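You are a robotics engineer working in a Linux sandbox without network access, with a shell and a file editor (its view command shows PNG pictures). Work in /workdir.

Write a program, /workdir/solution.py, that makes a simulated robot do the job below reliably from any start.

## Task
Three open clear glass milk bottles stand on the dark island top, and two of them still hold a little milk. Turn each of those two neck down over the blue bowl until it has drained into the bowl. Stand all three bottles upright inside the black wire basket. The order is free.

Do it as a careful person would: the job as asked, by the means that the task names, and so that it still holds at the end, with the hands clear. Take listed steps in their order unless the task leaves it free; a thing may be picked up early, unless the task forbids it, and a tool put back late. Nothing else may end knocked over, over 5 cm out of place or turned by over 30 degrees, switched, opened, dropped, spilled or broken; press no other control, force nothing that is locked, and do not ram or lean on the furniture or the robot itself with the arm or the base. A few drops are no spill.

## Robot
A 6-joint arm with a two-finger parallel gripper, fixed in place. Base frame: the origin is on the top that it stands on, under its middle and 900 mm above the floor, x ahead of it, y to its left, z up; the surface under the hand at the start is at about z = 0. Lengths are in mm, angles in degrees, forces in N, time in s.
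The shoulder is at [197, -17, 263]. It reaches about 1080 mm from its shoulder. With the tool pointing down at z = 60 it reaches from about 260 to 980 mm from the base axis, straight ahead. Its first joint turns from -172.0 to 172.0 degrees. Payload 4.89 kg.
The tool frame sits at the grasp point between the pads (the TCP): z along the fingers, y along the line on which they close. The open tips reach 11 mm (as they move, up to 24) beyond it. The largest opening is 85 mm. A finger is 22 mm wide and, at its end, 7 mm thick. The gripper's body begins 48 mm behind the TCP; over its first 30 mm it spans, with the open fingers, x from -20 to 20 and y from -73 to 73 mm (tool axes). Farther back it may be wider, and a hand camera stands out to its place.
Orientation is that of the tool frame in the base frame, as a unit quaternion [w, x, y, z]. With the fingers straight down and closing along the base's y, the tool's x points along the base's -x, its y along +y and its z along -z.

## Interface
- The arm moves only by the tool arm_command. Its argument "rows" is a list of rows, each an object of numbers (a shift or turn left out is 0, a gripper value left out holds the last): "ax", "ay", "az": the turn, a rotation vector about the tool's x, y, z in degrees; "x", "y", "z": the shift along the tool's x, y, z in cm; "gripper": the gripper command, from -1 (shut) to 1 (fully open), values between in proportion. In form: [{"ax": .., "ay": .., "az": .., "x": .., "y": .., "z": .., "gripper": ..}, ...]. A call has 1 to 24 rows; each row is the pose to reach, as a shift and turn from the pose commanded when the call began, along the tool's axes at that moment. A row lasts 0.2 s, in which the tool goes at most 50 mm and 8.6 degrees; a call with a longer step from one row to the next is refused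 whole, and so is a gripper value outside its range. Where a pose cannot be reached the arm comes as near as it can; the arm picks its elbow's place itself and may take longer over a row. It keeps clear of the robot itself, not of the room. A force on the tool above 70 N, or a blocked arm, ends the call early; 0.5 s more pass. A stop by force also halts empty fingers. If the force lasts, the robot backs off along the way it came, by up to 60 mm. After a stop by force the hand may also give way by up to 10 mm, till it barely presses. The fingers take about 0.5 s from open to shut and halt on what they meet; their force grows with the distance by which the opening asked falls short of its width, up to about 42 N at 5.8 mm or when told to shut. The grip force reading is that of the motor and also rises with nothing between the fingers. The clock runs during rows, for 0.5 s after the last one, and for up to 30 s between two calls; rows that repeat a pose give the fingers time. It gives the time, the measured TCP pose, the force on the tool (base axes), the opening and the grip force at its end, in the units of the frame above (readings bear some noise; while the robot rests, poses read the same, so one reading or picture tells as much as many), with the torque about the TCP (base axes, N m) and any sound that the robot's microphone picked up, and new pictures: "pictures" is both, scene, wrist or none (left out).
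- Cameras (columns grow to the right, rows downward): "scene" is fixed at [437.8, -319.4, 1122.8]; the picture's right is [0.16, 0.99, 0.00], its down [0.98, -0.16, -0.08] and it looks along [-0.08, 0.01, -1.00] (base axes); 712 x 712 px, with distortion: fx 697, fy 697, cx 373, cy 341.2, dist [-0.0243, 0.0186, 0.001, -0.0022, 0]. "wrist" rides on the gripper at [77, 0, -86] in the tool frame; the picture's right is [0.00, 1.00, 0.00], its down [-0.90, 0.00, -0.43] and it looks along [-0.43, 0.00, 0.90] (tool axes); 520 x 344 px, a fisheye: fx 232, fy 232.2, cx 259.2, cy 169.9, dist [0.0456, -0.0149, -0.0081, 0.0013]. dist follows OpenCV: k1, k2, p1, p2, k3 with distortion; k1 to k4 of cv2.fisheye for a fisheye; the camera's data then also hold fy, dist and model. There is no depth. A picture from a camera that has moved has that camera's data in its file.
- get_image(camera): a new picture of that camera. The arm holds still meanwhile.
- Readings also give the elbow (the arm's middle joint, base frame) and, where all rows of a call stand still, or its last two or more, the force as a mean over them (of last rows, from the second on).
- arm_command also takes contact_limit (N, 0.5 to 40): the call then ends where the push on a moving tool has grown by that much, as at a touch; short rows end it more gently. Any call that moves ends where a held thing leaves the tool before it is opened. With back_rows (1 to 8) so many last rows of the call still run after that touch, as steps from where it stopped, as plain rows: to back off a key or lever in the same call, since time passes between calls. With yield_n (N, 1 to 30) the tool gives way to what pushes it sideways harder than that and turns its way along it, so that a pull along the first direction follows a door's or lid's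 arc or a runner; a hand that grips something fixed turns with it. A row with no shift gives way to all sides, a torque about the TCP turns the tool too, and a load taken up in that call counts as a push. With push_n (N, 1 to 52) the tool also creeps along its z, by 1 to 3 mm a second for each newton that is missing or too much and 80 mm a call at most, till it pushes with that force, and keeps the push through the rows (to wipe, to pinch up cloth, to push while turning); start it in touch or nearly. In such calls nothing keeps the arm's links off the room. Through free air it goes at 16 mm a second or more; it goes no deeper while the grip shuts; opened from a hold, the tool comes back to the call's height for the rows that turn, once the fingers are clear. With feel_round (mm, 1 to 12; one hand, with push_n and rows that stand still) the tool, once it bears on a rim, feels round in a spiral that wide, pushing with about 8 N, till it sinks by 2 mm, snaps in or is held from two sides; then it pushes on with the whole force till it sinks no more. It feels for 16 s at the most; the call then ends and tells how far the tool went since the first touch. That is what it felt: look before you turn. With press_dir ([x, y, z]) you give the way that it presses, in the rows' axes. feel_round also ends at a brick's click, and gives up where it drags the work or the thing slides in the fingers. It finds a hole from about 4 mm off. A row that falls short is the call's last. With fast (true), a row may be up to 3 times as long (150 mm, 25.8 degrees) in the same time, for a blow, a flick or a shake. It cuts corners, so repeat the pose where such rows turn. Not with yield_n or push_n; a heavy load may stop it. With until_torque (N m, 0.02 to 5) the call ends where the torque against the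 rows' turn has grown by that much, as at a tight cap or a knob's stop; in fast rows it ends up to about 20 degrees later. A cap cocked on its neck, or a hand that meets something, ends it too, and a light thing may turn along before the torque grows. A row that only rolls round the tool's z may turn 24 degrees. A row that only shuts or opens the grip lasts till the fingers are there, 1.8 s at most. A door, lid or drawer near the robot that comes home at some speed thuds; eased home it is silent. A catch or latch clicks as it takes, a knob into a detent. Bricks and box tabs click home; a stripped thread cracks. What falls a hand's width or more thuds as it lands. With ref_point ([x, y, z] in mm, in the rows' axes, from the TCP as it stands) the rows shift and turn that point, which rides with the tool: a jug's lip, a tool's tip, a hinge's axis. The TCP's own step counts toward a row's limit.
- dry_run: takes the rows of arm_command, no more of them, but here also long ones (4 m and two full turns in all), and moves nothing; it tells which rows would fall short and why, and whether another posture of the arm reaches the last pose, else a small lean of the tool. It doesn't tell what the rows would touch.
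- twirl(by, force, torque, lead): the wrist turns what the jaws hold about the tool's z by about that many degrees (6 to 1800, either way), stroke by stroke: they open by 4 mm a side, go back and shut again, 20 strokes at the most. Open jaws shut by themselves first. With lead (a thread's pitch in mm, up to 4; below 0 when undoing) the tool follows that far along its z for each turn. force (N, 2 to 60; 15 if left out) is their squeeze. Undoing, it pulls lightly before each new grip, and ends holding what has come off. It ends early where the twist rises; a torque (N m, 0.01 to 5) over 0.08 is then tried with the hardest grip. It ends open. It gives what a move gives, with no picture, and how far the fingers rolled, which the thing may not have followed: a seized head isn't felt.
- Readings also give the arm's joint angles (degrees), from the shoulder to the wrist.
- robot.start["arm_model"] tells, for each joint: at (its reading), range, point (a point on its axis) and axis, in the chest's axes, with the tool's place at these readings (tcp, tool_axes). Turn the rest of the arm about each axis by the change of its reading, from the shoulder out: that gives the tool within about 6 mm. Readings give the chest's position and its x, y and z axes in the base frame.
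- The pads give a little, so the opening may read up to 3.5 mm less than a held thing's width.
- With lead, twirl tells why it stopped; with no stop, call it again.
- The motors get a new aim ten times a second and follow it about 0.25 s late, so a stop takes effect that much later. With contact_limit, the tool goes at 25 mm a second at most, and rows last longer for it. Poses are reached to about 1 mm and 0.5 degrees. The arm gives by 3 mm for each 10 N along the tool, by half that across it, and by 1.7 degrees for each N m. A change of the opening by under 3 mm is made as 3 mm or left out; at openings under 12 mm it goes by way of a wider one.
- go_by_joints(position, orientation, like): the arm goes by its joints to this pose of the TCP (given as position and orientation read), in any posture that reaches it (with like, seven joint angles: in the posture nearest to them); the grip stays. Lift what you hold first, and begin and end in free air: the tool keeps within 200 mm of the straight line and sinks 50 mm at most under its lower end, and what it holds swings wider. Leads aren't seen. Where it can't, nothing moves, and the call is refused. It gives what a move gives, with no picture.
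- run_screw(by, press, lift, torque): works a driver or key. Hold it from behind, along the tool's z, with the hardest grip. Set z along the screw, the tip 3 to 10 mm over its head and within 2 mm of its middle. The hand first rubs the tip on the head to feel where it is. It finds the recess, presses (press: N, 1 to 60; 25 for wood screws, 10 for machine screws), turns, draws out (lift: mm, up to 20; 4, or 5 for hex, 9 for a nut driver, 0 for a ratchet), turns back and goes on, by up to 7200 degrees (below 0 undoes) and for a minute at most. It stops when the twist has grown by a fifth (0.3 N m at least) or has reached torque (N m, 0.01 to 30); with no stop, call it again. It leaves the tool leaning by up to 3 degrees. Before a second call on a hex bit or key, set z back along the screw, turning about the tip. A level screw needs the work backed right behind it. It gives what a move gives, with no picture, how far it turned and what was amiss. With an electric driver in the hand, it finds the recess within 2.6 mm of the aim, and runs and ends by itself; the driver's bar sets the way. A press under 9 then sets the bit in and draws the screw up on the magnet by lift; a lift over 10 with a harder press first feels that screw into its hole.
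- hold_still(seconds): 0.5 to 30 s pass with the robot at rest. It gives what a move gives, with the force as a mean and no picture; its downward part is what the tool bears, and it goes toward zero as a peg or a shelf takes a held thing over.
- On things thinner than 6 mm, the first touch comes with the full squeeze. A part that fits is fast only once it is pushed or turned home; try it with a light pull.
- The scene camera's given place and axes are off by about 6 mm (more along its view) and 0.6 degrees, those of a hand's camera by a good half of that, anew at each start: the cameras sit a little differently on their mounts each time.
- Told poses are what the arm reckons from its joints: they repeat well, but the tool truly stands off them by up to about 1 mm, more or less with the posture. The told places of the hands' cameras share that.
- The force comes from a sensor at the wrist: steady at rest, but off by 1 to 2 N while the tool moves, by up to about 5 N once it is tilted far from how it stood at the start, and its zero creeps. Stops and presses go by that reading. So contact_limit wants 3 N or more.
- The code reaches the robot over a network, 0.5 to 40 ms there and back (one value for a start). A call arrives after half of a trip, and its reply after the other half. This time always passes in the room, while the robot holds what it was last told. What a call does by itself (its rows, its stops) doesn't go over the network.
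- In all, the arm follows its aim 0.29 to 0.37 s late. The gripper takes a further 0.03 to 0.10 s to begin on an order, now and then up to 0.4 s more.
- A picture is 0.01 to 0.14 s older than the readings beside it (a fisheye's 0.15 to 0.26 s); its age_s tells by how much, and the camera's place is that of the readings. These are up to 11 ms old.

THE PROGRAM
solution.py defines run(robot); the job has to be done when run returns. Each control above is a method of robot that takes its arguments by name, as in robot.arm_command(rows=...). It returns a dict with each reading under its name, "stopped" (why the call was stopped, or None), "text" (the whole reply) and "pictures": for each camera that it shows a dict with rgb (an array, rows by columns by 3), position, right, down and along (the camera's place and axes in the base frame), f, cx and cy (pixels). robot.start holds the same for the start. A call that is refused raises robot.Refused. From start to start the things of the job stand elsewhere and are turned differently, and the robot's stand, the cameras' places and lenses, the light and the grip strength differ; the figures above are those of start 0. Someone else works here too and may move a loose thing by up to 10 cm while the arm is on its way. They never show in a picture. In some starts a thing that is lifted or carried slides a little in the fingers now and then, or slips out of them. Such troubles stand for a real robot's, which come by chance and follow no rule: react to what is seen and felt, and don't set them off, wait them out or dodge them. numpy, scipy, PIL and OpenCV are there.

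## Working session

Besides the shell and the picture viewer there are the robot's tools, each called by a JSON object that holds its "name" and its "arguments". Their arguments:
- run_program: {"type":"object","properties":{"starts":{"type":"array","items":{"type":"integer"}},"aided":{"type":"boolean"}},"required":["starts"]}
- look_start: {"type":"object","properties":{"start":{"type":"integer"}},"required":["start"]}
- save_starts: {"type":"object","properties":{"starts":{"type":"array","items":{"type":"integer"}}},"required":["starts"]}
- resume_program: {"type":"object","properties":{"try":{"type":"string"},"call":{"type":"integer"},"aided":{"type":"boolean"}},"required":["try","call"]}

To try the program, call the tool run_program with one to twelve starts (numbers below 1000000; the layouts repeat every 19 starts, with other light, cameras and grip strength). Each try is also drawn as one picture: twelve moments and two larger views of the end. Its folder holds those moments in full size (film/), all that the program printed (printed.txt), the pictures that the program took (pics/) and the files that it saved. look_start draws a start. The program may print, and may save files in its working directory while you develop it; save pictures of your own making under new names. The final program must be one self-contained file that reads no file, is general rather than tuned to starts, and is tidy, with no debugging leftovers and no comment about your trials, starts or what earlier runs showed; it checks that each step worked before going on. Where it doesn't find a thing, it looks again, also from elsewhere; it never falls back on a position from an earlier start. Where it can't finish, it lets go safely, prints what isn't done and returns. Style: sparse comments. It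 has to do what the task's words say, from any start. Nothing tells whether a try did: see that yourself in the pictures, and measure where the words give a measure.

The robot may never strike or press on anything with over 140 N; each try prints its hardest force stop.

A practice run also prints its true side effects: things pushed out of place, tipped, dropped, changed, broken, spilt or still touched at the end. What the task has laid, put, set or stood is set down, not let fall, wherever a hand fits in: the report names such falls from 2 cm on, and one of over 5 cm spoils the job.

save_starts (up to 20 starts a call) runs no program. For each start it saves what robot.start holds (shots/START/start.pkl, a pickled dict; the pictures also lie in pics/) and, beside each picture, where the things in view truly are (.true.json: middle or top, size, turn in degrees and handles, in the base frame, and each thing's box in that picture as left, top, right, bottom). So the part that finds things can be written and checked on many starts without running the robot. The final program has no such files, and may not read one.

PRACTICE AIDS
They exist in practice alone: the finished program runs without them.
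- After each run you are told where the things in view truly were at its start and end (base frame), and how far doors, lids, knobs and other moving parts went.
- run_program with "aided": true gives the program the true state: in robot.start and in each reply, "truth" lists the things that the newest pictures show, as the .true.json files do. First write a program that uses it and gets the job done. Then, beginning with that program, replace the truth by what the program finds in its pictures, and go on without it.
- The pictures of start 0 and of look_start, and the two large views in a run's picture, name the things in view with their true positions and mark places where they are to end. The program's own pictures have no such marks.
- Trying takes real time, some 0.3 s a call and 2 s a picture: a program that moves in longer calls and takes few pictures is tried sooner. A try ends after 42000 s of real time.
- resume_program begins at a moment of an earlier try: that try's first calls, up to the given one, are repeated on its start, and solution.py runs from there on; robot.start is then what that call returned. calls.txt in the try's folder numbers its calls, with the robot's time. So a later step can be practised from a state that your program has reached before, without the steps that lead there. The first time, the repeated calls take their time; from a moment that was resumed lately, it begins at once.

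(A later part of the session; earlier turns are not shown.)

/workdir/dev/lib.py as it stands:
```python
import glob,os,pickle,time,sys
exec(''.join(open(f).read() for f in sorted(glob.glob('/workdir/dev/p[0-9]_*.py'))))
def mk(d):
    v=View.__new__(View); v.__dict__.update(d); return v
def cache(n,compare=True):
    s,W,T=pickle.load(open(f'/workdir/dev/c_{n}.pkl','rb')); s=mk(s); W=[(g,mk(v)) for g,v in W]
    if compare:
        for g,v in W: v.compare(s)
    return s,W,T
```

```bash
cd /workdir/dev; ls -la; wc -l p*.py; cat build.sh; cat stress.py
```

```text
total 2292148
drwxr-xr-x 5 agent agent      4096 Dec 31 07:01 .
drwxr-xr-x 7 agent agent      4096 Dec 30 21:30 ..
-rw-r--r-- 1 agent agent   1882668 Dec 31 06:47 a.png
-rw-r--r-- 1 agent agent      4193 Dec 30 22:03 base.py
-rw-r--r-- 1 agent agent  14643328 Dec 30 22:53 basket_mean.npy
-rw-r--r-- 1 agent agent  17788414 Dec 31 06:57 bk_c.pkl
-rw-r--r-- 1 agent agent   6277949 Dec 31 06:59 bk_s.pkl
-rw-r--r-- 1 agent agent        53 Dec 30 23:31 build.sh
-rw-r--r-- 1 agent agent  53921600 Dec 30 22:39 c_19.pkl
-rw-r--r-- 1 agent agent  53921560 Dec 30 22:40 c_20.pkl
-rw-r--r-- 1 agent agent  53921611 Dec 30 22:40 c_21.pkl
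-rw-r--r-- 1 agent agent  53921617 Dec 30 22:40 c_22.pkl
-rw-r--r-- 1 agent agent  53921646 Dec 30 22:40 c_23.pkl
-rw-r--r-- 1 agent agent  53921590 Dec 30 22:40 c_24.pkl
-rw-r--r-- 1 agent agent  53921847 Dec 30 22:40 c_25.pkl
-rw-r--r-- 1 agent agent  53921853 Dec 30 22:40 c_26.pkl
-rw-r--r-- 1 agent agent  53921809 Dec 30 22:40 c_27.pkl
-rw-r--r-- 1 agent agent  53921631 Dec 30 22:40 c_28.pkl
-rw-r--r-- 1 agent agent  53921828 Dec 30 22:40 c_29.pkl
-rw-r--r-- 1 agent agent  53921624 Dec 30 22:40 c_30.pkl
-rw-r--r-- 1 agent agent  53921592 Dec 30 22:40 c_31.pkl
-rw-r--r-- 1 agent agent  53921598 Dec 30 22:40 c_32.pkl
-rw-r--r-- 1 agent agent  53921847 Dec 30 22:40 c_33.pkl
-rw-r--r-- 1 agent agent  53921605 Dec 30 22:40 c_34.pkl
-rw-r--r-- 1 agent agent  53921570 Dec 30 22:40 c_35.pkl
-rw-r--r-- 1 agent agent  53921608 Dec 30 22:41 c_36.pkl
-rw-r--r-- 1 agent agent  53921556 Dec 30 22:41 c_37.pkl
-rw-r--r-- 1 agent agent    141605 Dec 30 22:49 cands.pkl
-rw-r--r-- 1 agent agent 952308155 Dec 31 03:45 close.pkl
-rw-r--r-- 1 agent agent 202301748 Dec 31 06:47 close2.pkl
-rw-r--r-- 1 agent agent      4747 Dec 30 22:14 det.py
-rw-r--r-- 1 agent agent       771 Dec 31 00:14 dump.py
-rw-r--r-- 1 agent agent       848 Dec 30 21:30 ex1.py
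-rw-r--r-- 1 agent agent      1676 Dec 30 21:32 ex2.py
-rw-r--r-- 1 agent agent      1011 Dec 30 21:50 ex3.py
-rw-r--r-- 1 agent agent       451 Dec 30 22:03 ex4.py
-rw-r--r-- 1 agent agent      1673 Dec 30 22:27 ex5.py
-rw-r--r-- 1 agent agent      2489 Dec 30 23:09 ex6.py
-rw-r--r-- 1 agent agent      2581 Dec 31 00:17 ex7.py
-rw-r--r-- 1 agent agent      3071 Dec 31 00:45 ex8.py
-rw-r--r-- 1 agent agent      1506 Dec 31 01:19 ex9.py
-rw-r--r-- 1 agent agent      4380 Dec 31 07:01 hook.py
-rw-r--r-- 1 agent agent       376 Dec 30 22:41 lib.py
-rw-r--r-- 1 agent agent      1172 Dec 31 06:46 mkclose.py
-rw-r--r-- 1 agent agent       497 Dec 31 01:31 mkrooms.py
-rw-r--r-- 1 agent agent      2651 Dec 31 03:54 mock.py
-rw-r--r-- 1 agent agent      6450 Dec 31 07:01 o1.txt
-rw-r--r-- 1 agent agent      6691 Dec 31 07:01 o2.txt
-rw-r--r-- 1 agent agent      7009 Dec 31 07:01 p1_kin.py
-rw-r--r-- 1 agent agent     11654 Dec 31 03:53 p2_vision.py
-rw-r--r-- 1 agent agent     10420 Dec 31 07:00 p3_find.py
-rw-r--r-- 1 agent agent      3007 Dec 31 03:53 p4_arm.py
-rw-r--r-- 1 agent agent     12195 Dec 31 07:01 p5_plan.py
-rw-r--r-- 1 agent agent     13691 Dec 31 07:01 p6_job.py
-rw-r--r-- 1 agent agent       707 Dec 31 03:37 pick.py
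-rw-r--r-- 1 agent agent      1244 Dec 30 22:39 prep.py
-rw-r--r-- 1 agent agent   5904304 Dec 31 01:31 r_19.pkl
-rw-r--r-- 1 agent agent   5904222 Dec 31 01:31 r_20.pkl
-rw-r--r-- 1 agent agent   5904219 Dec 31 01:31 r_21.pkl
-rw-r--r-- 1 agent agent   5904411 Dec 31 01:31 r_22.pkl
-rw-r--r-- 1 agent agent   5904440 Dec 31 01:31 r_23.pkl
-rw-r--r-- 1 agent agent   5904330 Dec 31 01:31 r_24.pkl
-rw-r--r-- 1 agent agent   5904560 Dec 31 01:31 r_25.pkl
-rw-r--r-- 1 agent agent   5904566 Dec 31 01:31 r_26.pkl
-rw-r--r-- 1 agent agent   5904546 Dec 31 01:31 r_27.pkl
-rw-r--r-- 1 agent agent   5904395 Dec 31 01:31 r_28.pkl
-rw-r--r-- 1 agent agent   5904550 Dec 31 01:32 r_29.pkl
-rw-r--r-- 1 agent agent   5904364 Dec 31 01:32 r_30.pkl
-rw-r--r-- 1 agent agent   5904278 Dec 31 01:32 r_31.pkl
-rw-r--r-- 1 agent agent   5904374 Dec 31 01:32 r_32.pkl
-rw-r--r-- 1 agent agent   5904596 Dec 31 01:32 r_33.pkl
-rw-r--r-- 1 agent agent   5904213 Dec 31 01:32 r_34.pkl
-rw-r--r-- 1 agent agent   5904280 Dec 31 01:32 r_35.pkl
-rw-r--r-- 1 agent agent   5904372 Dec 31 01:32 r_36.pkl
-rw-r--r-- 1 agent agent   5904332 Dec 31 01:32 r_37.pkl
-rw-r--r-- 1 agent agent      2968 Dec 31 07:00 rl.py
-rw-r--r-- 1 agent agent       821 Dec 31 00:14 sheet.py
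-rw-r--r-- 1 agent agent      3300 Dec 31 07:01 stress.py
-rw-r--r-- 1 agent agent  14627013 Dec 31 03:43 sv.pkl
-rw-r--r-- 1 agent agent       435 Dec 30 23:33 t1.py
-rw-r--r-- 1 agent agent       597 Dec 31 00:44 t10.py
-rw-r--r-- 1 agent agent      1186 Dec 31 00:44 t11.py
-rw-r--r-- 1 agent agent      1189 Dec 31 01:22 t12.py
-rw-r--r-- 1 agent agent       919 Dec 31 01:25 t13.py
-rw-r--r-- 1 agent agent       469 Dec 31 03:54 t14.py
-rw-r--r-- 1 agent agent      1256 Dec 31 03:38 t15.py
-rw-r--r-- 1 agent agent      1423 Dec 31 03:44 t16.py
-rw-r--r-- 1 agent agent       323 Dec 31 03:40 t17.py
-rw-r--r-- 1 agent agent      1108 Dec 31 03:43 t18.py
-rw-r--r-- 1 agent agent      1053 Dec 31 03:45 t19.py
-rw-r--r-- 1 agent agent      3018 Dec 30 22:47 t2.py
-rw-r--r-- 1 agent agent      2176 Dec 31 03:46 t20.py
-rw-r--r-- 1 agent agent      1441 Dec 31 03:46 t21.py
-rw-r--r-- 1 agent agent       707 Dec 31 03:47 t22.py
-rw-r--r-- 1 agent agent      1286 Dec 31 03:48 t23.py
-rw-r--r-- 1 agent agent       429 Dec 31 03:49 t24.py
-rw-r--r-- 1 agent agent       795 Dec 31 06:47 t25.py
-rw-r--r-- 1 agent agent       873 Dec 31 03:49 t26.py
-rw-r--r-- 1 agent agent       549 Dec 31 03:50 t27.py
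-rw-r--r-- 1 agent agent       850 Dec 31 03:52 t28.py
-rw-r--r-- 1 agent agent       602 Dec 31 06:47 t29.py
-rw-r--r-- 1 agent agent       868 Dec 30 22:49 t3.py
-rw-r--r-- 1 agent agent       781 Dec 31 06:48 t30.py
-rw-r--r-- 1 agent agent       616 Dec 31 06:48 t31.py
-rw-r--r-- 1 agent agent       353 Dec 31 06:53 t32.py
-rw-r--r-- 1 agent agent       571 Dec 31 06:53 t33.py
-rw-r--r-- 1 agent agent      1305 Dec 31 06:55 t34.py
-rw-r--r-- 1 agent agent      1370 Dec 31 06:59 t35.py
-rw-r--r-- 1 agent agent       550 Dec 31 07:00 t36.py
-rw-r--r-- 1 agent agent      1073 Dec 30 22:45 t4.py
-rw-r--r-- 1 agent agent       592 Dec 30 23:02 t5.py
-rw-r--r-- 1 agent agent      1003 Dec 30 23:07 t6.py
-rw-r--r-- 1 agent agent       493 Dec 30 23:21 t7.py
-rw-r--r-- 1 agent agent       197 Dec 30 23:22 t8.py
-rw-r--r-- 1 agent agent      1218 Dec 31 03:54 t9.py
drwxr-xr-x 2 agent agent      4096 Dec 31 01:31 v1
drwxr-xr-x 2 agent agent      4096 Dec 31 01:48 v2
drwxr-xr-x 2 agent agent      4096 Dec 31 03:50 v3
-rw-r--r-- 1 agent agent      5237 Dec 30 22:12 vis.py
-rw-r--r-- 1 agent agent       913 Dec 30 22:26 z.py
  170 p1_kin.py
  247 p2_vision.py
  226 p3_find.py
   65 p4_arm.py
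  241 p5_plan.py
  317 p6_job.py
   10 pick.py
   21 prep.py
 1297 total
cd /workdir/dev; cat p[0-9]_*.py $1 > ../solution.py
"""planner stress test: whole state machine, kinematic robot, no vision; things displaced at random"""
from rl import *
import lib, io, contextlib
G=lib.__dict__
L,_=load('010_start0'); PIC=L['start']['pictures']; P0=toolpose(L['start']); del L
class Mock:
    class Refused(Exception): pass
    def __init__(s,room,T):
        s.room=room; s.b=[np.r_[b.xy,95.] for b in room.bottles]; s.hold=None; s.w=85; s.t=0; s.T=T; s.gap=99
        s.p,s.R=P0; s.start=s.reply(None); s.start['pictures']=PIC
    def reply(s,stopped):
        q=inverse(s.p,s.R); assert in_range(q) or s.t<3,q
        return {'position':s.p,'orientation':np.roll(Rotation.from_matrix(s.R).as_quat(),1),'joint angles':np.insert(q,2,0),'gripper_width':s.w,'stopped':stopped,'text':''}
    def arm_command(s,rows,pictures=None,contact_limit=None):
        assert 1<=len(rows)<=24; p0,R0=s.p,s.R; stopped=None
        for r in rows:
            p=p0+10*R0@[r['x'],r['y'],r['z']]; R=R0@Rotation.from_rotvec([r['ax'],r['ay'],r['az']],degrees=True).as_matrix()
            assert np.linalg.norm(p-s.p)<=50 and np.degrees(Rotation.from_matrix(s.R.T@R).magnitude())<=8.6
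            s.p,s.R=p,R; s.t+=.2
            if r['gripper']>0: s.hold=None; s.w=85
            elif s.hold is None:
                i=np.argmin([np.linalg.norm(b[:2]-p[:2]) for b in s.b]); s.hold=i,(s.b[i]-p)@R; s.w=43 if p[2]>150 else 71
            hand={85:OPEN_HAND,43:NECK.balls,71:BODY.balls}[s.w]
            s.gap=min(s.gap,true_gap(np.vstack([arm_balls(inverse(p,R))[19:],placed(hand,p,R)]),s.T))
            if s.hold:
                s.b[s.hold[0]]=b=p+R@s.hold[1]
                if contact_limit and b[2]<95+5*s.room.in_basket(b[:2]): stopped='touch'; break
        return s.reply(stopped)
def trial(n,seed):
    room,T=room_of(n); rng=np.random.default_rng(seed); what='-'
    if seed:
        k=rng.integers(4)
        for _ in range(200):
            d=rng.uniform(30,100)*unit(rng.uniform(0,360)); xy=(room.bowl if k==3 else room.bottles[k].xy)+d; r=75 if k==3 else 42
            o=[b.xy for i,b in enumerate(room.bottles) if i!=k]
            if true_gap(np.array([[*xy,20,r]]),T)>8 and min(np.linalg.norm(xy-q) for q in o)>r+45 and (k==3 or np.linalg.norm(xy-room.bowl)>r+80) and room.off_basket(xy)>r and room.distance(room.sure,np.array([[*xy,60,r]]))[0]>0:
                what=f'{k}{d}'
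                if k==3: room.bowl=xy
                else: room.bottles[k].xy=xy
                break
    m=Mock(room,T); log=[]
    def sv(self):
        self.room=room; self.travel(camera_pose(AXIS[:2]+600*unit(-82),450,-82+180,64.5))
    J=G['Job']; J.survey=sv; J.look=lambda s,*a:[None]; J.watch=lambda s,v:None; J.bottle_stays=J.between_fingers=lambda s,b:True
    G['check_basket']=G['forget']=lambda *a:None; G['round_score']=lambda v,xy,k,w:(np.ones(1),np.ones(1)); J.verify=lambda s:s.look_at(room.basket[:2]) and None
    out=io.StringIO()
    with contextlib.redirect_stdout(out): G['run'](m)
    print(n,seed,what,'t %d gap %d'%(m.t,m.gap),'in',sum(room.in_basket(b[:2]) for b in m.b),list(dict.fromkeys(out.getvalue().splitlines())) or '',flush=True)
if __name__=='__main__':
    for seed in range(int(sys.argv[1]),int(sys.argv[2])):
        for n in (map(int,sys.argv[3:]) if sys.argv[3:] else range(19,38)): trial(n,seed and seed*100+n)
```

```bash
cd /workdir/dev; cat p1_kin.py p2_vision.py
```

```text
"""Drain two glass milk bottles into the blue bowl and stand all three in the wire basket.

Glass and black wire hardly show on the dark granite, so each wrist picture is
laid over the scene camera's picture of the top: the granite cancels, and the
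outlines of what stands on it remain. A bottle is poured by its body, where its
weight can't twist it, then set down and taken to the basket by its neck.
Lengths are in mm and angles in degrees, in the base frame.
"""
import itertools
from types import SimpleNamespace

import cv2
import numpy as np
from scipy.interpolate import PchipInterpolator
from scipy.ndimage import distance_transform_edt, map_coordinates
from scipy.optimize import least_squares
from scipy.spatial.transform import Rotation, Slerp

# Things
BOTTLE_Z, BOTTLE_R = np.array([(0, 34), (25, 34.5), (60, 36.2), (110, 37), (160, 21.8), (190, 21.8)], float).T
PROFILE = PchipInterpolator((2, 8, 25, 60, 105, 120, 140, 160, 190), (33.4, 33.8, 35, 37.2, 37.4, 34.9, 29.3, 22.3, 21.8))
BOTTLE_H = 190.0
BOWL_R, BOWL_H = 72.0, 59.0
BASKET_RINGS = np.linspace((114, 81.3, 2), (170, 122, 73), 5)  # half axes and height, from floor to rim
BASKET_FLOOR = 5.0

# Robot
AXIS = np.array([60.0, 0.0, 263.0])
UPPER, FORE, SIDE, WRIST, TOOL = 425.0, 392.0, 134.0, 100.0, 242.1
Q_MIN = np.array([-96, -50, 16, -58, 11, -171])
Q_MAX = np.array([118, 100, 152, 262, 166, 171])
TOOL_DOWN = np.diag([-1.0, 1.0, -1.0])
TOOL_LEVEL = np.array([[0, 0, 1], [0, -1, 0], [1, 0, 0]], float)
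CAMERA_AT = np.array([77.0, 0.0, -86.0])
STAND = np.array([(60, 0, z, 85) for z in (120, 180, 240)] + [(-94, -156, z, 40) for z in range(120, 1100, 50)], float)

# Handling
HOVER_Z, TRAVEL_Z, LIFT = 235.0, 340.0, 232.0
CLUTTER_H, TALLEST = 125.0, 280.0
SLOTS = np.array([(-60, -20), (60, -20), (0, 39)], float)


class Trouble(Exception):
    """A step did not go as planned."""


# ---------------------------------------------------------------- kinematics

def rot(axis, degrees):
    a = np.radians(np.asarray(degrees, float))
    i, j = (axis + 1) % 3, (axis + 2) % 3
    R = np.zeros(a.shape + (3, 3))
    R[..., axis, axis] = 1
    R[..., i, i] = R[..., j, j] = np.cos(a)
    R[..., j, i] = np.sin(a)
    R[..., i, j] = -np.sin(a)
    return R


def unit(degrees):
    a = np.radians(degrees)
    return np.stack([np.cos(a), np.sin(a)], -1)


def bearing(xy):
    return np.degrees(np.arctan2(xy[1] - AXIS[1], xy[0] - AXIS[0]))


def tool_axes(heading, pitch, roll=0.0):
    """Fingers toward heading, pitch below level; at roll 0 the camera is on top."""
    return rot(2, heading) @ rot(1, pitch) @ TOOL_LEVEL @ rot(2, roll)


def arm_points(q):
    """Shoulder, elbow, first wrist joint and wrist centre, and the arm's sideways axis."""
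    turn = rot(2, q[..., 0])
    out, side, up = turn[..., 0], turn[..., 1], turn[..., 2]
    a, b = np.radians(q[..., 1:2]), np.radians(q[..., 1:2] + q[..., 2:3])
    c = b - np.radians(q[..., 3:4])
    elbow = AXIS + UPPER * (np.sin(a) * out + np.cos(a) * up)
    wrist = elbow + FORE * (np.sin(b) * out + np.cos(b) * up)
    centre = wrist + SIDE * side + WRIST * (np.cos(c) * out - np.sin(c) * up)
    return AXIS + 0 * side, elbow, wrist, centre, side


def forward(q):
    R = (rot(2, q[..., 0]) @ rot(1, q[..., 1] + q[..., 2] - q[..., 3])
         @ rot(0, 90 - q[..., 4]) @ TOOL_DOWN @ rot(2, q[..., 5]))
    return arm_points(q)[3] + TOOL * R[..., 2], R


def inverse(p, R):
    """Joint angles in the elbow-up posture; NaN where out of reach."""
    c = p - TOOL * R[..., 2] - AXIS
    r = np.hypot(c[..., 0], c[..., 1])
    with np.errstate(invalid="ignore"):
        q1 = np.arctan2(c[..., 1], c[..., 0]) - np.arcsin(SIDE / r)
        M = rot(2, -np.degrees(q1)) @ R @ TOOL_DOWN
        lean = np.arctan2(M[..., 0, 2], M[..., 2, 2])
        u = np.sqrt(r * r - SIDE ** 2) - WRIST * np.cos(lean)
        v = c[..., 2] + WRIST * np.sin(lean)
        q3 = np.arccos((u * u + v * v - UPPER ** 2 - FORE ** 2) / (2 * UPPER * FORE))
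        q2 = np.arctan2(u, v) - np.arctan2(FORE * np.sin(q3), UPPER + FORE * np.cos(q3))
        q5 = np.arccos(np.clip(-M[..., 1, 2], -1, 1))
    q6 = -np.arctan2(M[..., 1, 0], M[..., 1, 1])
    return np.degrees(np.stack([q1, q2, q3, q2 + q3 - lean, q5, q6], -1))


def in_range(q):
    return ((q > Q_MIN) & (q < Q_MAX)).all(-1)


def arm_balls(q):
    """Balls (x, y, z, radius) around the arm's links, shoulder first."""
    shoulder, elbow, wrist, centre, side = arm_points(q)
    bend = wrist + SIDE * side
    links = [(shoulder, shoulder + 165 * side, 66, 4),
             (shoulder + 138 * side, elbow + 138 * side, 56, 10),
             (elbow + 165 * side, elbow - 15 * side, 66, 5),
             (elbow + 7 * side, wrist + 7 * side, 46, 11),
             (wrist - 12 * side, bend, 50, 5),
             (bend - 0.15 * (centre - bend), centre + 0.12 * (centre - bend), 50, 4)]
    return np.stack([np.concatenate([a + (b - a) * t, np.full(a.shape[:-1] + (1,), r)], -1)
                     for a, b, r, n in links for t in np.linspace(0, 1, n)], -2)


def hand_balls(opening):
    """Balls around the hand, in the tool frame: five for the wrist, two for the camera, then the rest."""
    half = opening / 2
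    balls = [(0, 0, z, 41) for z in (-115, -145, -175, -205)]
    balls += [(0, 0, -242, 52), (80, 0, -96, 22), (55, 0, -108, 16), (-40, 0, -90, 20), (-40, 0, -110, 20)]
    for s in (-1, 1):
        balls += [(0, s * (half + 6), z, 12) for z in (10, -5, -20)]
        balls += [(0, s * (half + 15), -35, 16), (0, s * (38 + half / 2), -60, 18),
                  (0, s * 55, -82, 20), (0, s * 20, -72, 25)]
    return np.array(balls, float)


OPEN_HAND = hand_balls(85)


class Grip:
    """A hold on an upright bottle: height, slope of the fingers, how short of the middle, width, room to slide."""

    def __init__(self, z, pitch, short, width, play):
        self.z, self.pitch, self.short, self.width, self.play = z, pitch, short, width, play
        self.ahead, _, self.up = tool_axes(0, pitch)
        z, r = np.array([(22, 41), (50, 39), (80, 39), (108, 39), (135, 32), (158, 25), (178, 25)], float).T
        self.balls = np.vstack([hand_balls(width), np.c_[self.on_axis(z), r]])

    def at(self, xy, z, heading):
        return np.r_[xy - self.short * unit(heading), z, heading, self.pitch, 0]

    def peek(self, xy, z, heading):
        """A pose near the way down from which the camera sees the bottle a little from the side."""
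        camera = CAMERA_AT @ self.ahead - self.short
        return self.at(xy + (np.copysign(95, camera) - camera) * unit(heading), z, heading)

    def on_axis(self, z):
        """Points of the held bottle's axis, in the tool frame."""
        return self.short * self.ahead + np.multiply.outer(z - self.z, self.up)


NECK, BODY = Grip(186, 75, 2, 43, 28), Grip(87, 26, 4, 71, 45)


def placed(balls, p, R):
    centres = p[..., None, :] + balls[:, :3] @ np.swapaxes(R, -1, -2)
    return np.concatenate([centres, np.broadcast_to(balls[:, 3:], centres.shape[:-1] + (1,))], -1)


# -------------------------------------------------------------------- cameras

RES, FULL = 1.5, 10000  # the maps' cell size, and the whole number that stands for 1 in them
AREA = (0, 1080, -960, 720)


def blur(image, sigma):
    return cv2.GaussianBlur(image, (0, 0), sigma)


def disc(radius):
    return cv2.getStructuringElement(cv2.MORPH_ELLIPSE, (2 * radius + 1,) * 2)


def grid(x0, x1, y0, y1, step):
    return np.stack(np.meshgrid(np.arange(x0, x1, step), np.arange(y0, y1, step), indexing="ij"), -1).astype(float)


def square(xy, reach, step):
    return grid(xy[0] - reach, xy[0] + reach + step / 2, xy[1] - reach, xy[1] + reach + step / 2, step)


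def piecewise(function, xy):
    """Apply a function to many places, a few thousand at a time to spare memory."""
    flat = xy.reshape(-1, 2)
    return np.concatenate([function(flat[i:i + 4000]) for i in range(0, len(flat), 4000)]).reshape(xy.shape[:-1])


def lookup(image, rows, columns):
    """Bilinear lookup at arrays of any shape; zero outside."""
    shape, n = rows.shape, rows.size
    maps = [np.resize(a.astype(np.float32), (n // 1024 + 1, 1024)) for a in (columns, rows)]
    found = cv2.remap(image, *maps, cv2.INTER_LINEAR)
    return found.reshape((-1,) + image.shape[2:])[:n].reshape(shape + image.shape[2:])


class View:
    """A picture, its camera's pose and the pixels that the robot does not hide."""

    OPEN = np.array([(78, 198), (78, 260), (95, 305), (0, 310), (0, 350), (260, 350), (260, 270), (160, 250), (115, 198)])
    NARROW = np.array([(43, 194), (49, 245), (46, 320), (0, 320), (0, 350), (260, 350), (260, 290), (95, 240), (66, 194)])

    def __init__(self, picture, q, grip=None):
        self.lens = {k: picture[k] for k in ("f", "fy", "cx", "cy", "dist", "model")}
        axes = np.stack([picture["right"], picture["down"], picture["along"]], 1)
        self.told = np.array(picture["position"], float), Rotation.from_matrix(axes).as_matrix()
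        self.C, self.R = self.told
        self.rgb = picture["rgb"].astype(np.float32)
        h, w = self.rgb.shape[:2]
        mask = np.zeros((h, w), np.uint8)
        mask[3:-3, 3:-3] = 1
        if picture["model"] == "fisheye":
            v, u = np.mgrid[:h, :w]
            mask[np.hypot(u - picture["cx"], v - picture["cy"]) > 250] = 0
            finger = self.OPEN + (self.NARROW - self.OPEN) * ((85 - grip.width) / 42 if grip else 0)
            for s in (-1, 1):
                cv2.fillPoly(mask, [(finger * [s, 1] + [w // 2, 0]).astype(np.int32)], 0)
        else:
            hand = grip.balls if grip else OPEN_HAND
            for ball in np.vstack([arm_balls(q), placed(hand, *forward(q))]):
                depth = (ball[:3] - self.C) @ self.R[:, 2]
                u, v = self.project(ball[:3])
                if depth > ball[3] and max(abs(u), abs(v)) < 1e4:
                    cv2.circle(mask, (int(u), int(v)), int(1.1 * picture["f"] * (ball[3] + 16) / depth), 0, -1)
        self.mask = mask.astype(np.float32)
        bright = self.rgb.max(-1)[mask > 0]
        self.level = np.median(bright[bright < np.percentile(bright, 10) + 100])

    def correct(self, x):
        """Shift (mm) and turn (degrees) the told pose along the camera's own axes."""
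        C, R = self.told
        self.C, self.R = C + R @ x[:3], R @ Rotation.from_rotvec(x[3:], degrees=True).as_matrix()

    def project(self, points):
        x, y, z = np.moveaxis(np.float32(points - self.C) @ np.float32(self.R), -1, 0)
        k = [float(k) for k in self.lens["dist"]]
        if self.lens["model"] == "fisheye":
            r = np.hypot(x, y) + 1e-9
            t = np.arctan2(r, z)
            s = t * np.polyval(np.float32([k[3], k[2], k[1], k[0], 1]), t * t) / r
            u, v = x * s, y * s
        else:
            x, y = x / z, y / z
            r2 = x * x + y * y
            s = np.polyval(np.float32([k[4], k[1], k[0], 1]), r2)
            u = x * s + 2 * k[2] * x * y + k[3] * (r2 + 2 * x * x)
            v = y * s + k[2] * (r2 + 2 * y * y) + 2 * k[3] * x * y
        return self.lens["f"] * u + self.lens["cx"], self.lens["fy"] * v + self.lens["cy"]

    def colours(self, xy, z=0.0):
        """Colours at a 2D array of level points, and where they are valid."""
        u, v = np.float32(self.project(np.concatenate([xy, np.full_like(xy[..., :1], z)], -1)))
        steep = np.linalg.norm(xy - self.C[:2], axis=-1) < 1.75 * (self.C[2] - z)
        valid = (cv2.remap(self.mask, u, v, cv2.INTER_LINEAR) > 0.99) & steep
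        return cv2.remap(self.rgb, u, v, cv2.INTER_CUBIC, borderMode=cv2.BORDER_REPLICATE), valid

    def rays(self, xy):
        return (np.c_[xy, np.zeros(len(xy))] - self.C) @ self.R

    def ground(self, rays):
        d = rays @ self.R.T
        return self.C[:2] - d[:, :2] * self.C[2] / d[:, 2:]

    def behind(self, xy, z):
        """The point of the top that lies behind a point at height z."""
        return self.C[:2] + (xy - self.C[:2]) * (self.C[2] / (self.C[2] - z))

    def at(self, image, xy):
        return lookup(image, (xy[..., 0] - self.origin[0]) / RES, (xy[..., 1] - self.origin[1]) / RES) / np.float32(FULL)

    def compare(self, scene):
        """Subtract the scene camera's picture of the top and map the edges, wires and bare spots that remain."""
        xy = square(self.C, 560, 16)
        shared = np.vstack([xy[self.colours(xy)[1] & scene.colours(xy)[1]], self.C[:2]])
        self.origin, end = shared.min(0) - 24, shared.max(0) + 24
        xy = np.float32(grid(self.origin[0], end[0], self.origin[1], end[1], RES))
        seen, valid = self.colours(xy)
        known, known_valid = scene.colours(xy)
        valid = cv2.erode((valid & known_valid).astype(np.uint8), disc(3)) > 0
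        dark = valid & (known.max(-1) < 150) & (seen.max(-1) < 170)
        self.edges, self.wires = np.zeros((2,) + seen.shape, np.int16)
        self.bare = np.zeros(valid.shape, np.int16)
        if dark.sum() < 2000:
            return
        seen = blur(seen, 0.7)
        self.level = np.median(seen[dark].max(-1))
        expected = imitate(seen, known, np.float32(((xy - self.C[:2]) ** 2).sum(-1, keepdims=True) / self.C[2] ** 2), dark)
        rest = seen - expected

        gx, gy = cv2.Sobel(rest, -1, 0, 1), cv2.Sobel(rest, -1, 1, 0)
        xx, yy, xy = (gx * gx).sum(-1), (gy * gy).sum(-1), (gx * gy).sum(-1)
        total = xx + yy + 8 * np.percentile((xx + yy)[dark], 40)
        self.edges[valid] = FULL * (np.stack([xx - yy, 2 * xy, total], -1) / total[..., None])[valid]

        red = blur(rest[..., 0], 0.8)
        xx, yy, xy = cv2.Sobel(red, -1, 0, 2), cv2.Sobel(red, -1, 2, 0), cv2.Sobel(red, -1, 1, 1)
        size = np.hypot(xx - yy, 2 * xy)
        black = blur(seen.max(-1), 1.5) < 1.3 * self.level
        weight = (xx + yy > 0) * black / (size + 3 * np.percentile(size[dark], 40))
        self.wires[valid] = FULL * np.stack([(xx - yy) * weight, 2 * xy * weight, np.ones_like(weight)], -1)[valid]

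        a, b = (blur(image[..., 1], 0.8) - blur(image[..., 1], 3) for image in (expected, seen))
        aa, bb, ab = (blur(product, 3.5) for product in (a * a, b * b, a * b))
        alike = ab > 0.72 * np.sqrt(aa * bb + 1e-6) + 0.02 * np.median(aa[dark])
        near = blur(np.abs(rest).max(-1) / (blur(expected.max(-1), 3) + self.level), 1.5) < 0.2
        self.bare[cv2.erode((valid & alike & near).astype(np.uint8), disc(2)) > 0] = FULL


def imitate(seen, known, far, where):
    """The known picture with the colours and the sharpness of the seen one."""
    fine, middle, coarse = (blur(known, s) for s in (0.9, 1.8, 3.2))
    detail = np.stack([(fine - middle)[..., 1], (middle - coarse)[..., 1], middle[..., 1]], -1)
    terms = np.concatenate([middle, np.ones_like(far), far, detail[..., :2], far * detail], -1)
    some = np.flatnonzero(where)[::7]
    a, b = terms.reshape(where.size, -1)[some], seen.reshape(-1, 3)[some]
    use = np.ones(len(a), bool)
    for _ in range(5):
        fit = np.linalg.lstsq(a[use], b[use], rcond=None)[0]
        miss = np.abs(b - a @ fit).max(-1)
        use = miss < 1.5 * np.median(miss)
    return terms @ np.float32(fit)


def speckles(view, xy):
    rgb, valid = view.colours(xy)
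    grey = rgb @ np.float32([0.5, 0.4, 0.1])
    return blur(grey, 1.0) - blur(grey, 3.5), valid


def match_granite(scene, view, reach, half=16):
    """Rays of both cameras to the same patches of granite."""
    step = 2.0
    xy = square(view.C, 560, step)
    (a, a_valid), (b, b_valid) = speckles(scene, xy), speckles(view, xy)
    whole = cv2.erode((a_valid & b_valid).astype(np.uint8), np.ones((2 * half + 1,) * 2))
    n = int(reach / step)
    pairs = []
    for i, j in itertools.product(range(half + n, len(a) - half - n - 1, 18), repeat=2):
        patch = b[i - half:i + half + 1, j - half:j + half + 1]
        if not whole[i, j] or patch.std() > 12:
            continue
        around = a[i - half - n:i + half + n + 1, j - half - n:j + half + n + 1]
        c = cv2.matchTemplate(around, patch, cv2.TM_CCOEFF_NORMED)
        _, top, _, (v, u) = cv2.minMaxLoc(c)
        if top < 0.65 or min(u, v) == 0 or max(u, v) == 2 * n:
            continue
        below, above = np.array([c[u - 1, v], c[u, v - 1]]), np.array([c[u + 1, v], c[u, v + 1]])
        bend = 2 * top - below - above
        if bend.min() > 0.06:
            pairs.append((xy[i, j] + step * (np.array([u, v]) - n + (above - below) / (2 * bend)), xy[i, j]))
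    pairs = np.array(pairs).reshape(-1, 2, 2)
    return scene.rays(pairs[:, 0]), view.rays(pairs[:, 1])


SCENE_SLACK = np.array([8, 8, 12, 0.8, 0.8, 0.8])
MOUNT_SLACK = np.array([4, 4, 4, 0.5, 0.5, 0.5])
POSE_SLACK = np.array([0.6, 0.6, 0.6, 0.08, 0.08, 0.08])


def calibrate(scene, views):
    """Correct both cameras so that all views agree on the granite; returns the wrist mount's error."""
    slack = np.r_[SCENE_SLACK, MOUNT_SLACK, np.tile(POSE_SLACK, len(views))]
    x = np.zeros(len(slack))

    def misfit(x, matches):
        scene.correct(x[:6])
        for view, own in zip(views, x[12:].reshape(-1, 6)):
            view.correct(x[6:12] + own)
        gaps = [(scene.ground(a) - view.ground(b)).ravel() for view, (a, b) in zip(views, matches)]
        return np.concatenate(gaps + [x / slack])

    for reach in (44, 8):
        matches = [match_granite(scene, view, reach) for view in views]
        x = least_squares(misfit, x, args=(matches,), loss="soft_l1", x_scale=slack, max_nfev=20).x
        misfit(x, matches)
    return x[6:12]


def register(scene, view, mount):
    """Bring one more wrist view into line with the calibrated scene camera."""
    view.correct(mount)
    a, b = match_granite(scene, view, 12)

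    def misfit(x):
        view.correct(mount + x)
        return np.r_[(scene.ground(a) - view.ground(b)).ravel(), x / (2 * POSE_SLACK)]

    misfit(least_squares(misfit, np.zeros(6), loss="soft_l1", x_scale=POSE_SLACK, max_nfev=15).x)


def merge(scene, newer):
    """Take over what a newer scene picture shows."""
    both = (scene.mask * newer.mask > 0) & (scene.rgb.max(-1) < 150)
    gain = np.median(scene.rgb[both] + 5, 0) / np.median(newer.rgb[both] + 5, 0) if both.sum() > 1000 else 1
    share = np.where(scene.mask > 0, blur(cv2.erode(newer.mask, disc(10)), 4) * newer.mask, newer.mask)[..., None]
    scene.rgb = ((1 - share) * scene.rgb + share * gain * newer.rgb).astype(np.float32)
    scene.mask = np.maximum(scene.mask, newer.mask)


def forget(scene, xy):
    """Drop the part of the scene picture where a bottle has stood."""
    foot = np.c_[xy + 46 * unit(np.arange(0, 360, 20)), np.full(18, 8)]
    cv2.fillPoly(scene.mask, [np.int32(np.stack(scene.project(foot), 1))], 0)
```

```bash
cd /workdir/dev; cat p3_find.py
```

```text
# -------------------------------------------------------------------- finding

def points(c):
    return np.stack([c.real, c.imag], -1)


def across(field, normal):
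    """How well a field of doubled directions agrees with the normals."""
    doubled = normal * normal
    return field[..., 0] * doubled.real + field[..., 1] * doubled.imag


def climb(score, start, steps):
    """Best point on ever finer grids; steps holds (reach, step) pairs."""
    for reach, step in steps:
        axes = [a + np.arange(-r, r + s / 2, s) for a, r, s in np.broadcast(start, reach, step)]
        tried = np.stack(np.meshgrid(*axes), -1).reshape(-1, len(axes))
        values = score(tried)
        start = tried[values.argmax()]
    return start, values.max()


def summits(values, xy, count, apart):
    values = values.copy()
    for _ in range(count):
        top = xy[np.unravel_index(values.argmax(), values.shape)]
        values[np.linalg.norm((xy - top)[..., :2], axis=-1) < apart] = -np.inf
        yield top


def bottle_outline(C, xy, lift):
    """A bottle's outline as cast on the top from C: points, normals, scale and weights."""
    p = (xy[:, :1] - C[0] + 1j * (xy[:, 1:] - C[1])).astype(np.complex64)
    away = p / (np.abs(p) + 1e-3)
    z = np.repeat(np.arange(24, 186, 8), 2)
    r, above = (np.interp(z + dz, BOTTLE_Z, BOTTLE_R) for dz in (0, 1))
    cos = np.clip(-np.float32(r + (above - r) * (C[2] - lift - z)) / (np.abs(p) + 1e-3), -1, 1)
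    sin = np.sqrt(1 - cos * cos)
    weight = np.minimum(1, sin * np.abs(p) / np.float32(0.7 * (C[2] - lift - z))) * (np.abs(cos) < 0.95)
    mouth = np.exp(1j * np.radians(np.arange(0, 360, 22.5))).astype(np.complex64)
    normal = away * np.hstack([cos + 1j * sin * np.resize(np.float32([1, -1]), len(z)), mouth + 0 * p])
    scale = np.float32(C[2] / (C[2] - lift - np.r_[z, np.full(len(mouth), BOTTLE_H - 2)]))
    cast = (p + np.float32(np.r_[r, 20.7 - 0.9 * mouth.real]) * normal) * scale + complex(*C[:2])
    return cast, normal, scale, np.pad(weight, ((0, 0), (0, len(mouth))), constant_values=1)


def bottle_score(views, xy, lift=0.0):
    """Edges on a bottle's outline, less the edges just outside it."""
    total, count = np.zeros((2,) + xy.shape[:-1])
    for view in views:
        near = np.linalg.norm(xy - view.C[:2], axis=-1) < 560
        if near.any():
            cast, normal, scale, weight = bottle_outline(view.C, xy[near], lift)
            on, off = (view.at(view.edges, points(cast + gap * scale * normal)) for gap in (0, 4.5))
            weight *= on[..., 2] * off[..., 2]
            off[:, -16:] = 0
            total[near] += (across(on - off, normal) * weight).sum(-1)
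            count[near] += weight.sum(-1)
    return total / (count + 100)


def patch(views, xy, z, reach):
    """The colours that the views show around a point, as a multiple of the brightness of the granite nearby."""
    seen = [np.zeros((1, 3))]
    for view in views:
        (rgb, valid), (top, top_valid) = view.colours(square(xy, reach, reach / 3), z), view.colours(square(xy, 130, 6))
        if top_valid.any():
            seen.append(rgb[valid] / (np.percentile(top[top_valid].max(-1), 30) + 1))
    return np.concatenate(seen)


def holds_milk(views, xy):
    return np.percentile(patch(views, xy, 9, 16).min(-1), 35) > 1.7


def opacity(views, xy):
    return max(np.percentile(patch(views, xy, 90, 14).max(-1), 25) - 1.6, 0)


class Bottle:
    def __init__(self, xy, milk, score):
        self.xy, self.milk, self.score = xy, bool(milk), score
        self.handled = self.sought = False
        self.pours = 0


def find_bottles(views, xy, count):
    """Likely bottles on a grid of places, best first; no more than two of them hold milk."""
    soft = [SimpleNamespace(C=view.C, at=view.at, edges=blur(view.edges, 1)) for view in views]
    coarse = piecewise(lambda c: bottle_score(soft, c), xy)
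    fits = [climb(lambda c: bottle_score(views, c), start, [(4.5, 1.5), (1, 0.5)])
            for start in summits(coarse, xy, count, 28)]
    fits = [(score + 0.15 * round_score(views, xy[None], MILK, 3)[0][0] - 0.1 * opacity(views, xy), xy) for xy, score in fits]
    found = []
    for score, xy in sorted(fits, key=lambda fit: -fit[0]):
        milk = holds_milk(views, xy)
        if all(np.linalg.norm(xy - other.xy) > 70 for other in found) and milk + sum(other.milk for other in found) <= 2:
            found.append(Bottle(xy, milk, score))
    return found


def bluer(a, b):
    a, b = (np.clip(((c[..., 2] - c[..., 0]) / (c[..., 2] + c[..., 0] + 20) - 0.04) / 0.14, 0, 1) for c in (a, b))
    return a - b


def whiter(a, b):
    return np.clip(np.log2((np.abs(a).min(-1) + 10) / (np.abs(b).min(-1) + 10)), -1, 1)


BOWL, MILK = (bluer, BOWL_R - 2, BOWL_H - 1), (whiter, 35, 16)


def round_score(views, xy, kind, width):
    """A round thing's colour just inside its edge and none just outside, and how much of the edge is in view."""
    contrast, radius, z = kind
    ring = unit(np.arange(0, 360, 7.5))
    total = count = 0
    for view in views:
        (a, a_valid), (b, b_valid) = (view.colours(xy[:, None] + (radius + d) * ring, z) for d in (-width, width))
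        total, count = total + (contrast(a, b) * (a_valid & b_valid)).sum(-1), count + (a_valid & b_valid).sum(-1)
    return total / (count + 12), count / len(ring)


def find_round(views, xy, kind):
    start = next(summits(piecewise(lambda c: round_score(views, c, kind, 9)[0], xy), xy, 1, 0))
    xy, _ = climb(lambda c: round_score(views, c, kind, 3)[0], start, [(12, 2), (2, 0.5)])
    return xy, round_score(views, xy[None], kind, 6)[0][0]


def moved_to(views, xy, kind):
    """Where a round thing is now, if it has plainly left xy."""
    (before,), (seen,) = round_score(views, xy[None], kind, 6)
    now, score = find_round(views, square(xy, 120, 8), kind)
    return now if seen > 0.25 and score > max(0.3, 1.5 * before) else xy


def silhouette(C, xy):
    """Evenly spaced points on the outline of a bottle's body as cast on the top from C, and their normals."""
    z = np.arange(2, 126, 0.5)
    p = xy[:, :1] - C[0] + 1j * (xy[:, 1:] - C[1])
    r, scale = PROFILE(z), C[2] / (C[2] - z)
    turn = np.arccos(np.clip(-(r + PROFILE(z, 1) * (C[2] - z)) / (np.abs(p) + 1e-3), -1, 1))
    tangent = np.sin(turn) > 1e-6
    steps = np.abs(np.diff((np.abs(p) + r * np.exp(1j * turn)) * scale)) * (tangent[:, 1:] | tangent[:, :-1])
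    length = np.cumsum(np.pad(steps, ((0, 0), (1, 0))) + 1e-6, 1)
    row = np.arange(len(xy))[:, None]
    r, turn, scale = (np.interp(row + np.arange(0.005, 1, 0.01), (row + length / length[:, -1:]).ravel(), a.ravel())
                      for a in np.broadcast_arrays(r, turn, scale))
    normal = np.exp(1j * (np.angle(p) + turn * np.resize([1, -1], 100)))
    return (p + r * normal) * scale + complex(*C[:2]), normal


def close_score(view, xy):
    """Edges on a bottle's outline and none just outside it, in one view from nearly above."""
    cast, normal = silhouette(view.C, xy)
    on, off = (view.at(view.edges, points(cast + gap * normal)) for gap in (0, 4))
    weight = on[..., 2] * off[..., 2]
    contrast = across(on, normal) + np.hypot(on[..., 0], on[..., 1]) - 2 * np.hypot(off[..., 0], off[..., 1])
    return (contrast * weight).sum(-1) / (weight.sum(-1) + 10)


def bottle_near(view, xy):
    """The best place for a bottle near xy in one close view, its score, and whether milk shows there."""
    steps = [(36, 1.5), (1, 0.5)]
    found, score = climb(lambda c: round_score([view], c, MILK, 2)[0], xy, steps)
    if score > 0.5:
        return found, score, True
    return *climb(lambda c: close_score(view, c), xy, steps), False


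def ring_points(pose, ring, count=90):
    """Points on and beside one of the basket's rings, for poses (x, y, yaw), and their signed normals."""
    t = np.linspace(0, 2 * np.pi, count, endpoint=False)
    a, b, _ = ring
    turn = np.exp(1j * np.radians(pose[..., 2:]))
    normal = b * np.cos(t) + 1j * a * np.sin(t)
    normal = turn * normal / np.abs(normal)
    on = turn * (a * np.cos(t) + 1j * b * np.sin(t))
    beside = on + 6 * np.resize([1, -1], count) * normal
    return pose[..., None, :2] + points(np.concatenate([on, beside], -1)), np.concatenate([normal, 1j * normal], -1)


def basket_score(views, pose, sectors=1):
    """Dark lines along the basket's rings and none between them, in each of some sectors."""
    total = count = 0
    for ring in BASKET_RINGS:
        xy, normal = ring_points(pose, ring)
        for view in views:
            found = view.at(view.wires, view.behind(xy, ring[2]))
            total, count = total + across(found, normal), count + found[..., 2]
    total, count = (a.reshape(pose.shape[:-1] + (2, sectors, -1)).sum((-3, -1)) for a in (total, count))
    return 2 * total / (count + 200 / sectors)


def basket_fits(views, xy, count):
    """The likeliest poses of the basket on a 3 mm grid of places, with their scores."""
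    yaws = np.arange(0, 180, 4)
    match = np.zeros(xy.shape[:2] + yaws.shape, np.float32)
    for ring in BASKET_RINGS:
        field = sum(view.at(blur(view.wires, 0.8), view.behind(xy, ring[2])) for view in views)
        field = field[..., :2] / (field[..., 2:] + 1)
        for i, yaw in enumerate(yaws):
            on, normal = ring_points(np.array([0, 0, yaw]), ring, 720)
            kernel = np.zeros((123, 123, 2), np.float32)
            np.add.at(kernel, tuple(np.round(on / 3).astype(int).T + 61), points(normal * normal))
            for k in (0, 1):
                match[..., i] += cv2.filter2D(field[..., k], -1, kernel[..., k], borderType=cv2.BORDER_CONSTANT)
    poses = np.dstack([xy, yaws[match.argmax(-1)]])
    return [climb(lambda c: basket_score(views, c), pose, [(3, 1.5), (1, 0.5)])
            for pose in summits(match.max(-1), poses, count, 12)]


def find_basket(views):
    """The pose whose rings show best all the way round, and how well."""
    return max(((pose, np.sort(basket_score(views, pose, 18))[:12].mean())
                for pose, _ in basket_fits(views, grid(*AREA, 3), 14)), key=lambda fit: fit[1])


def check_basket(views, pose):
    here = climb(lambda c: basket_score(views, c), pose, [(3, 1.5)])[1]
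    elsewhere = max(score for now, score in basket_fits(views, square(pose, 310, 3), 5) if np.linalg.norm((now - pose)[:2]) > 8)
    if here < 0.04 or elsewhere > 1.3 * here:
        raise Trouble("the basket is not where it was")
```

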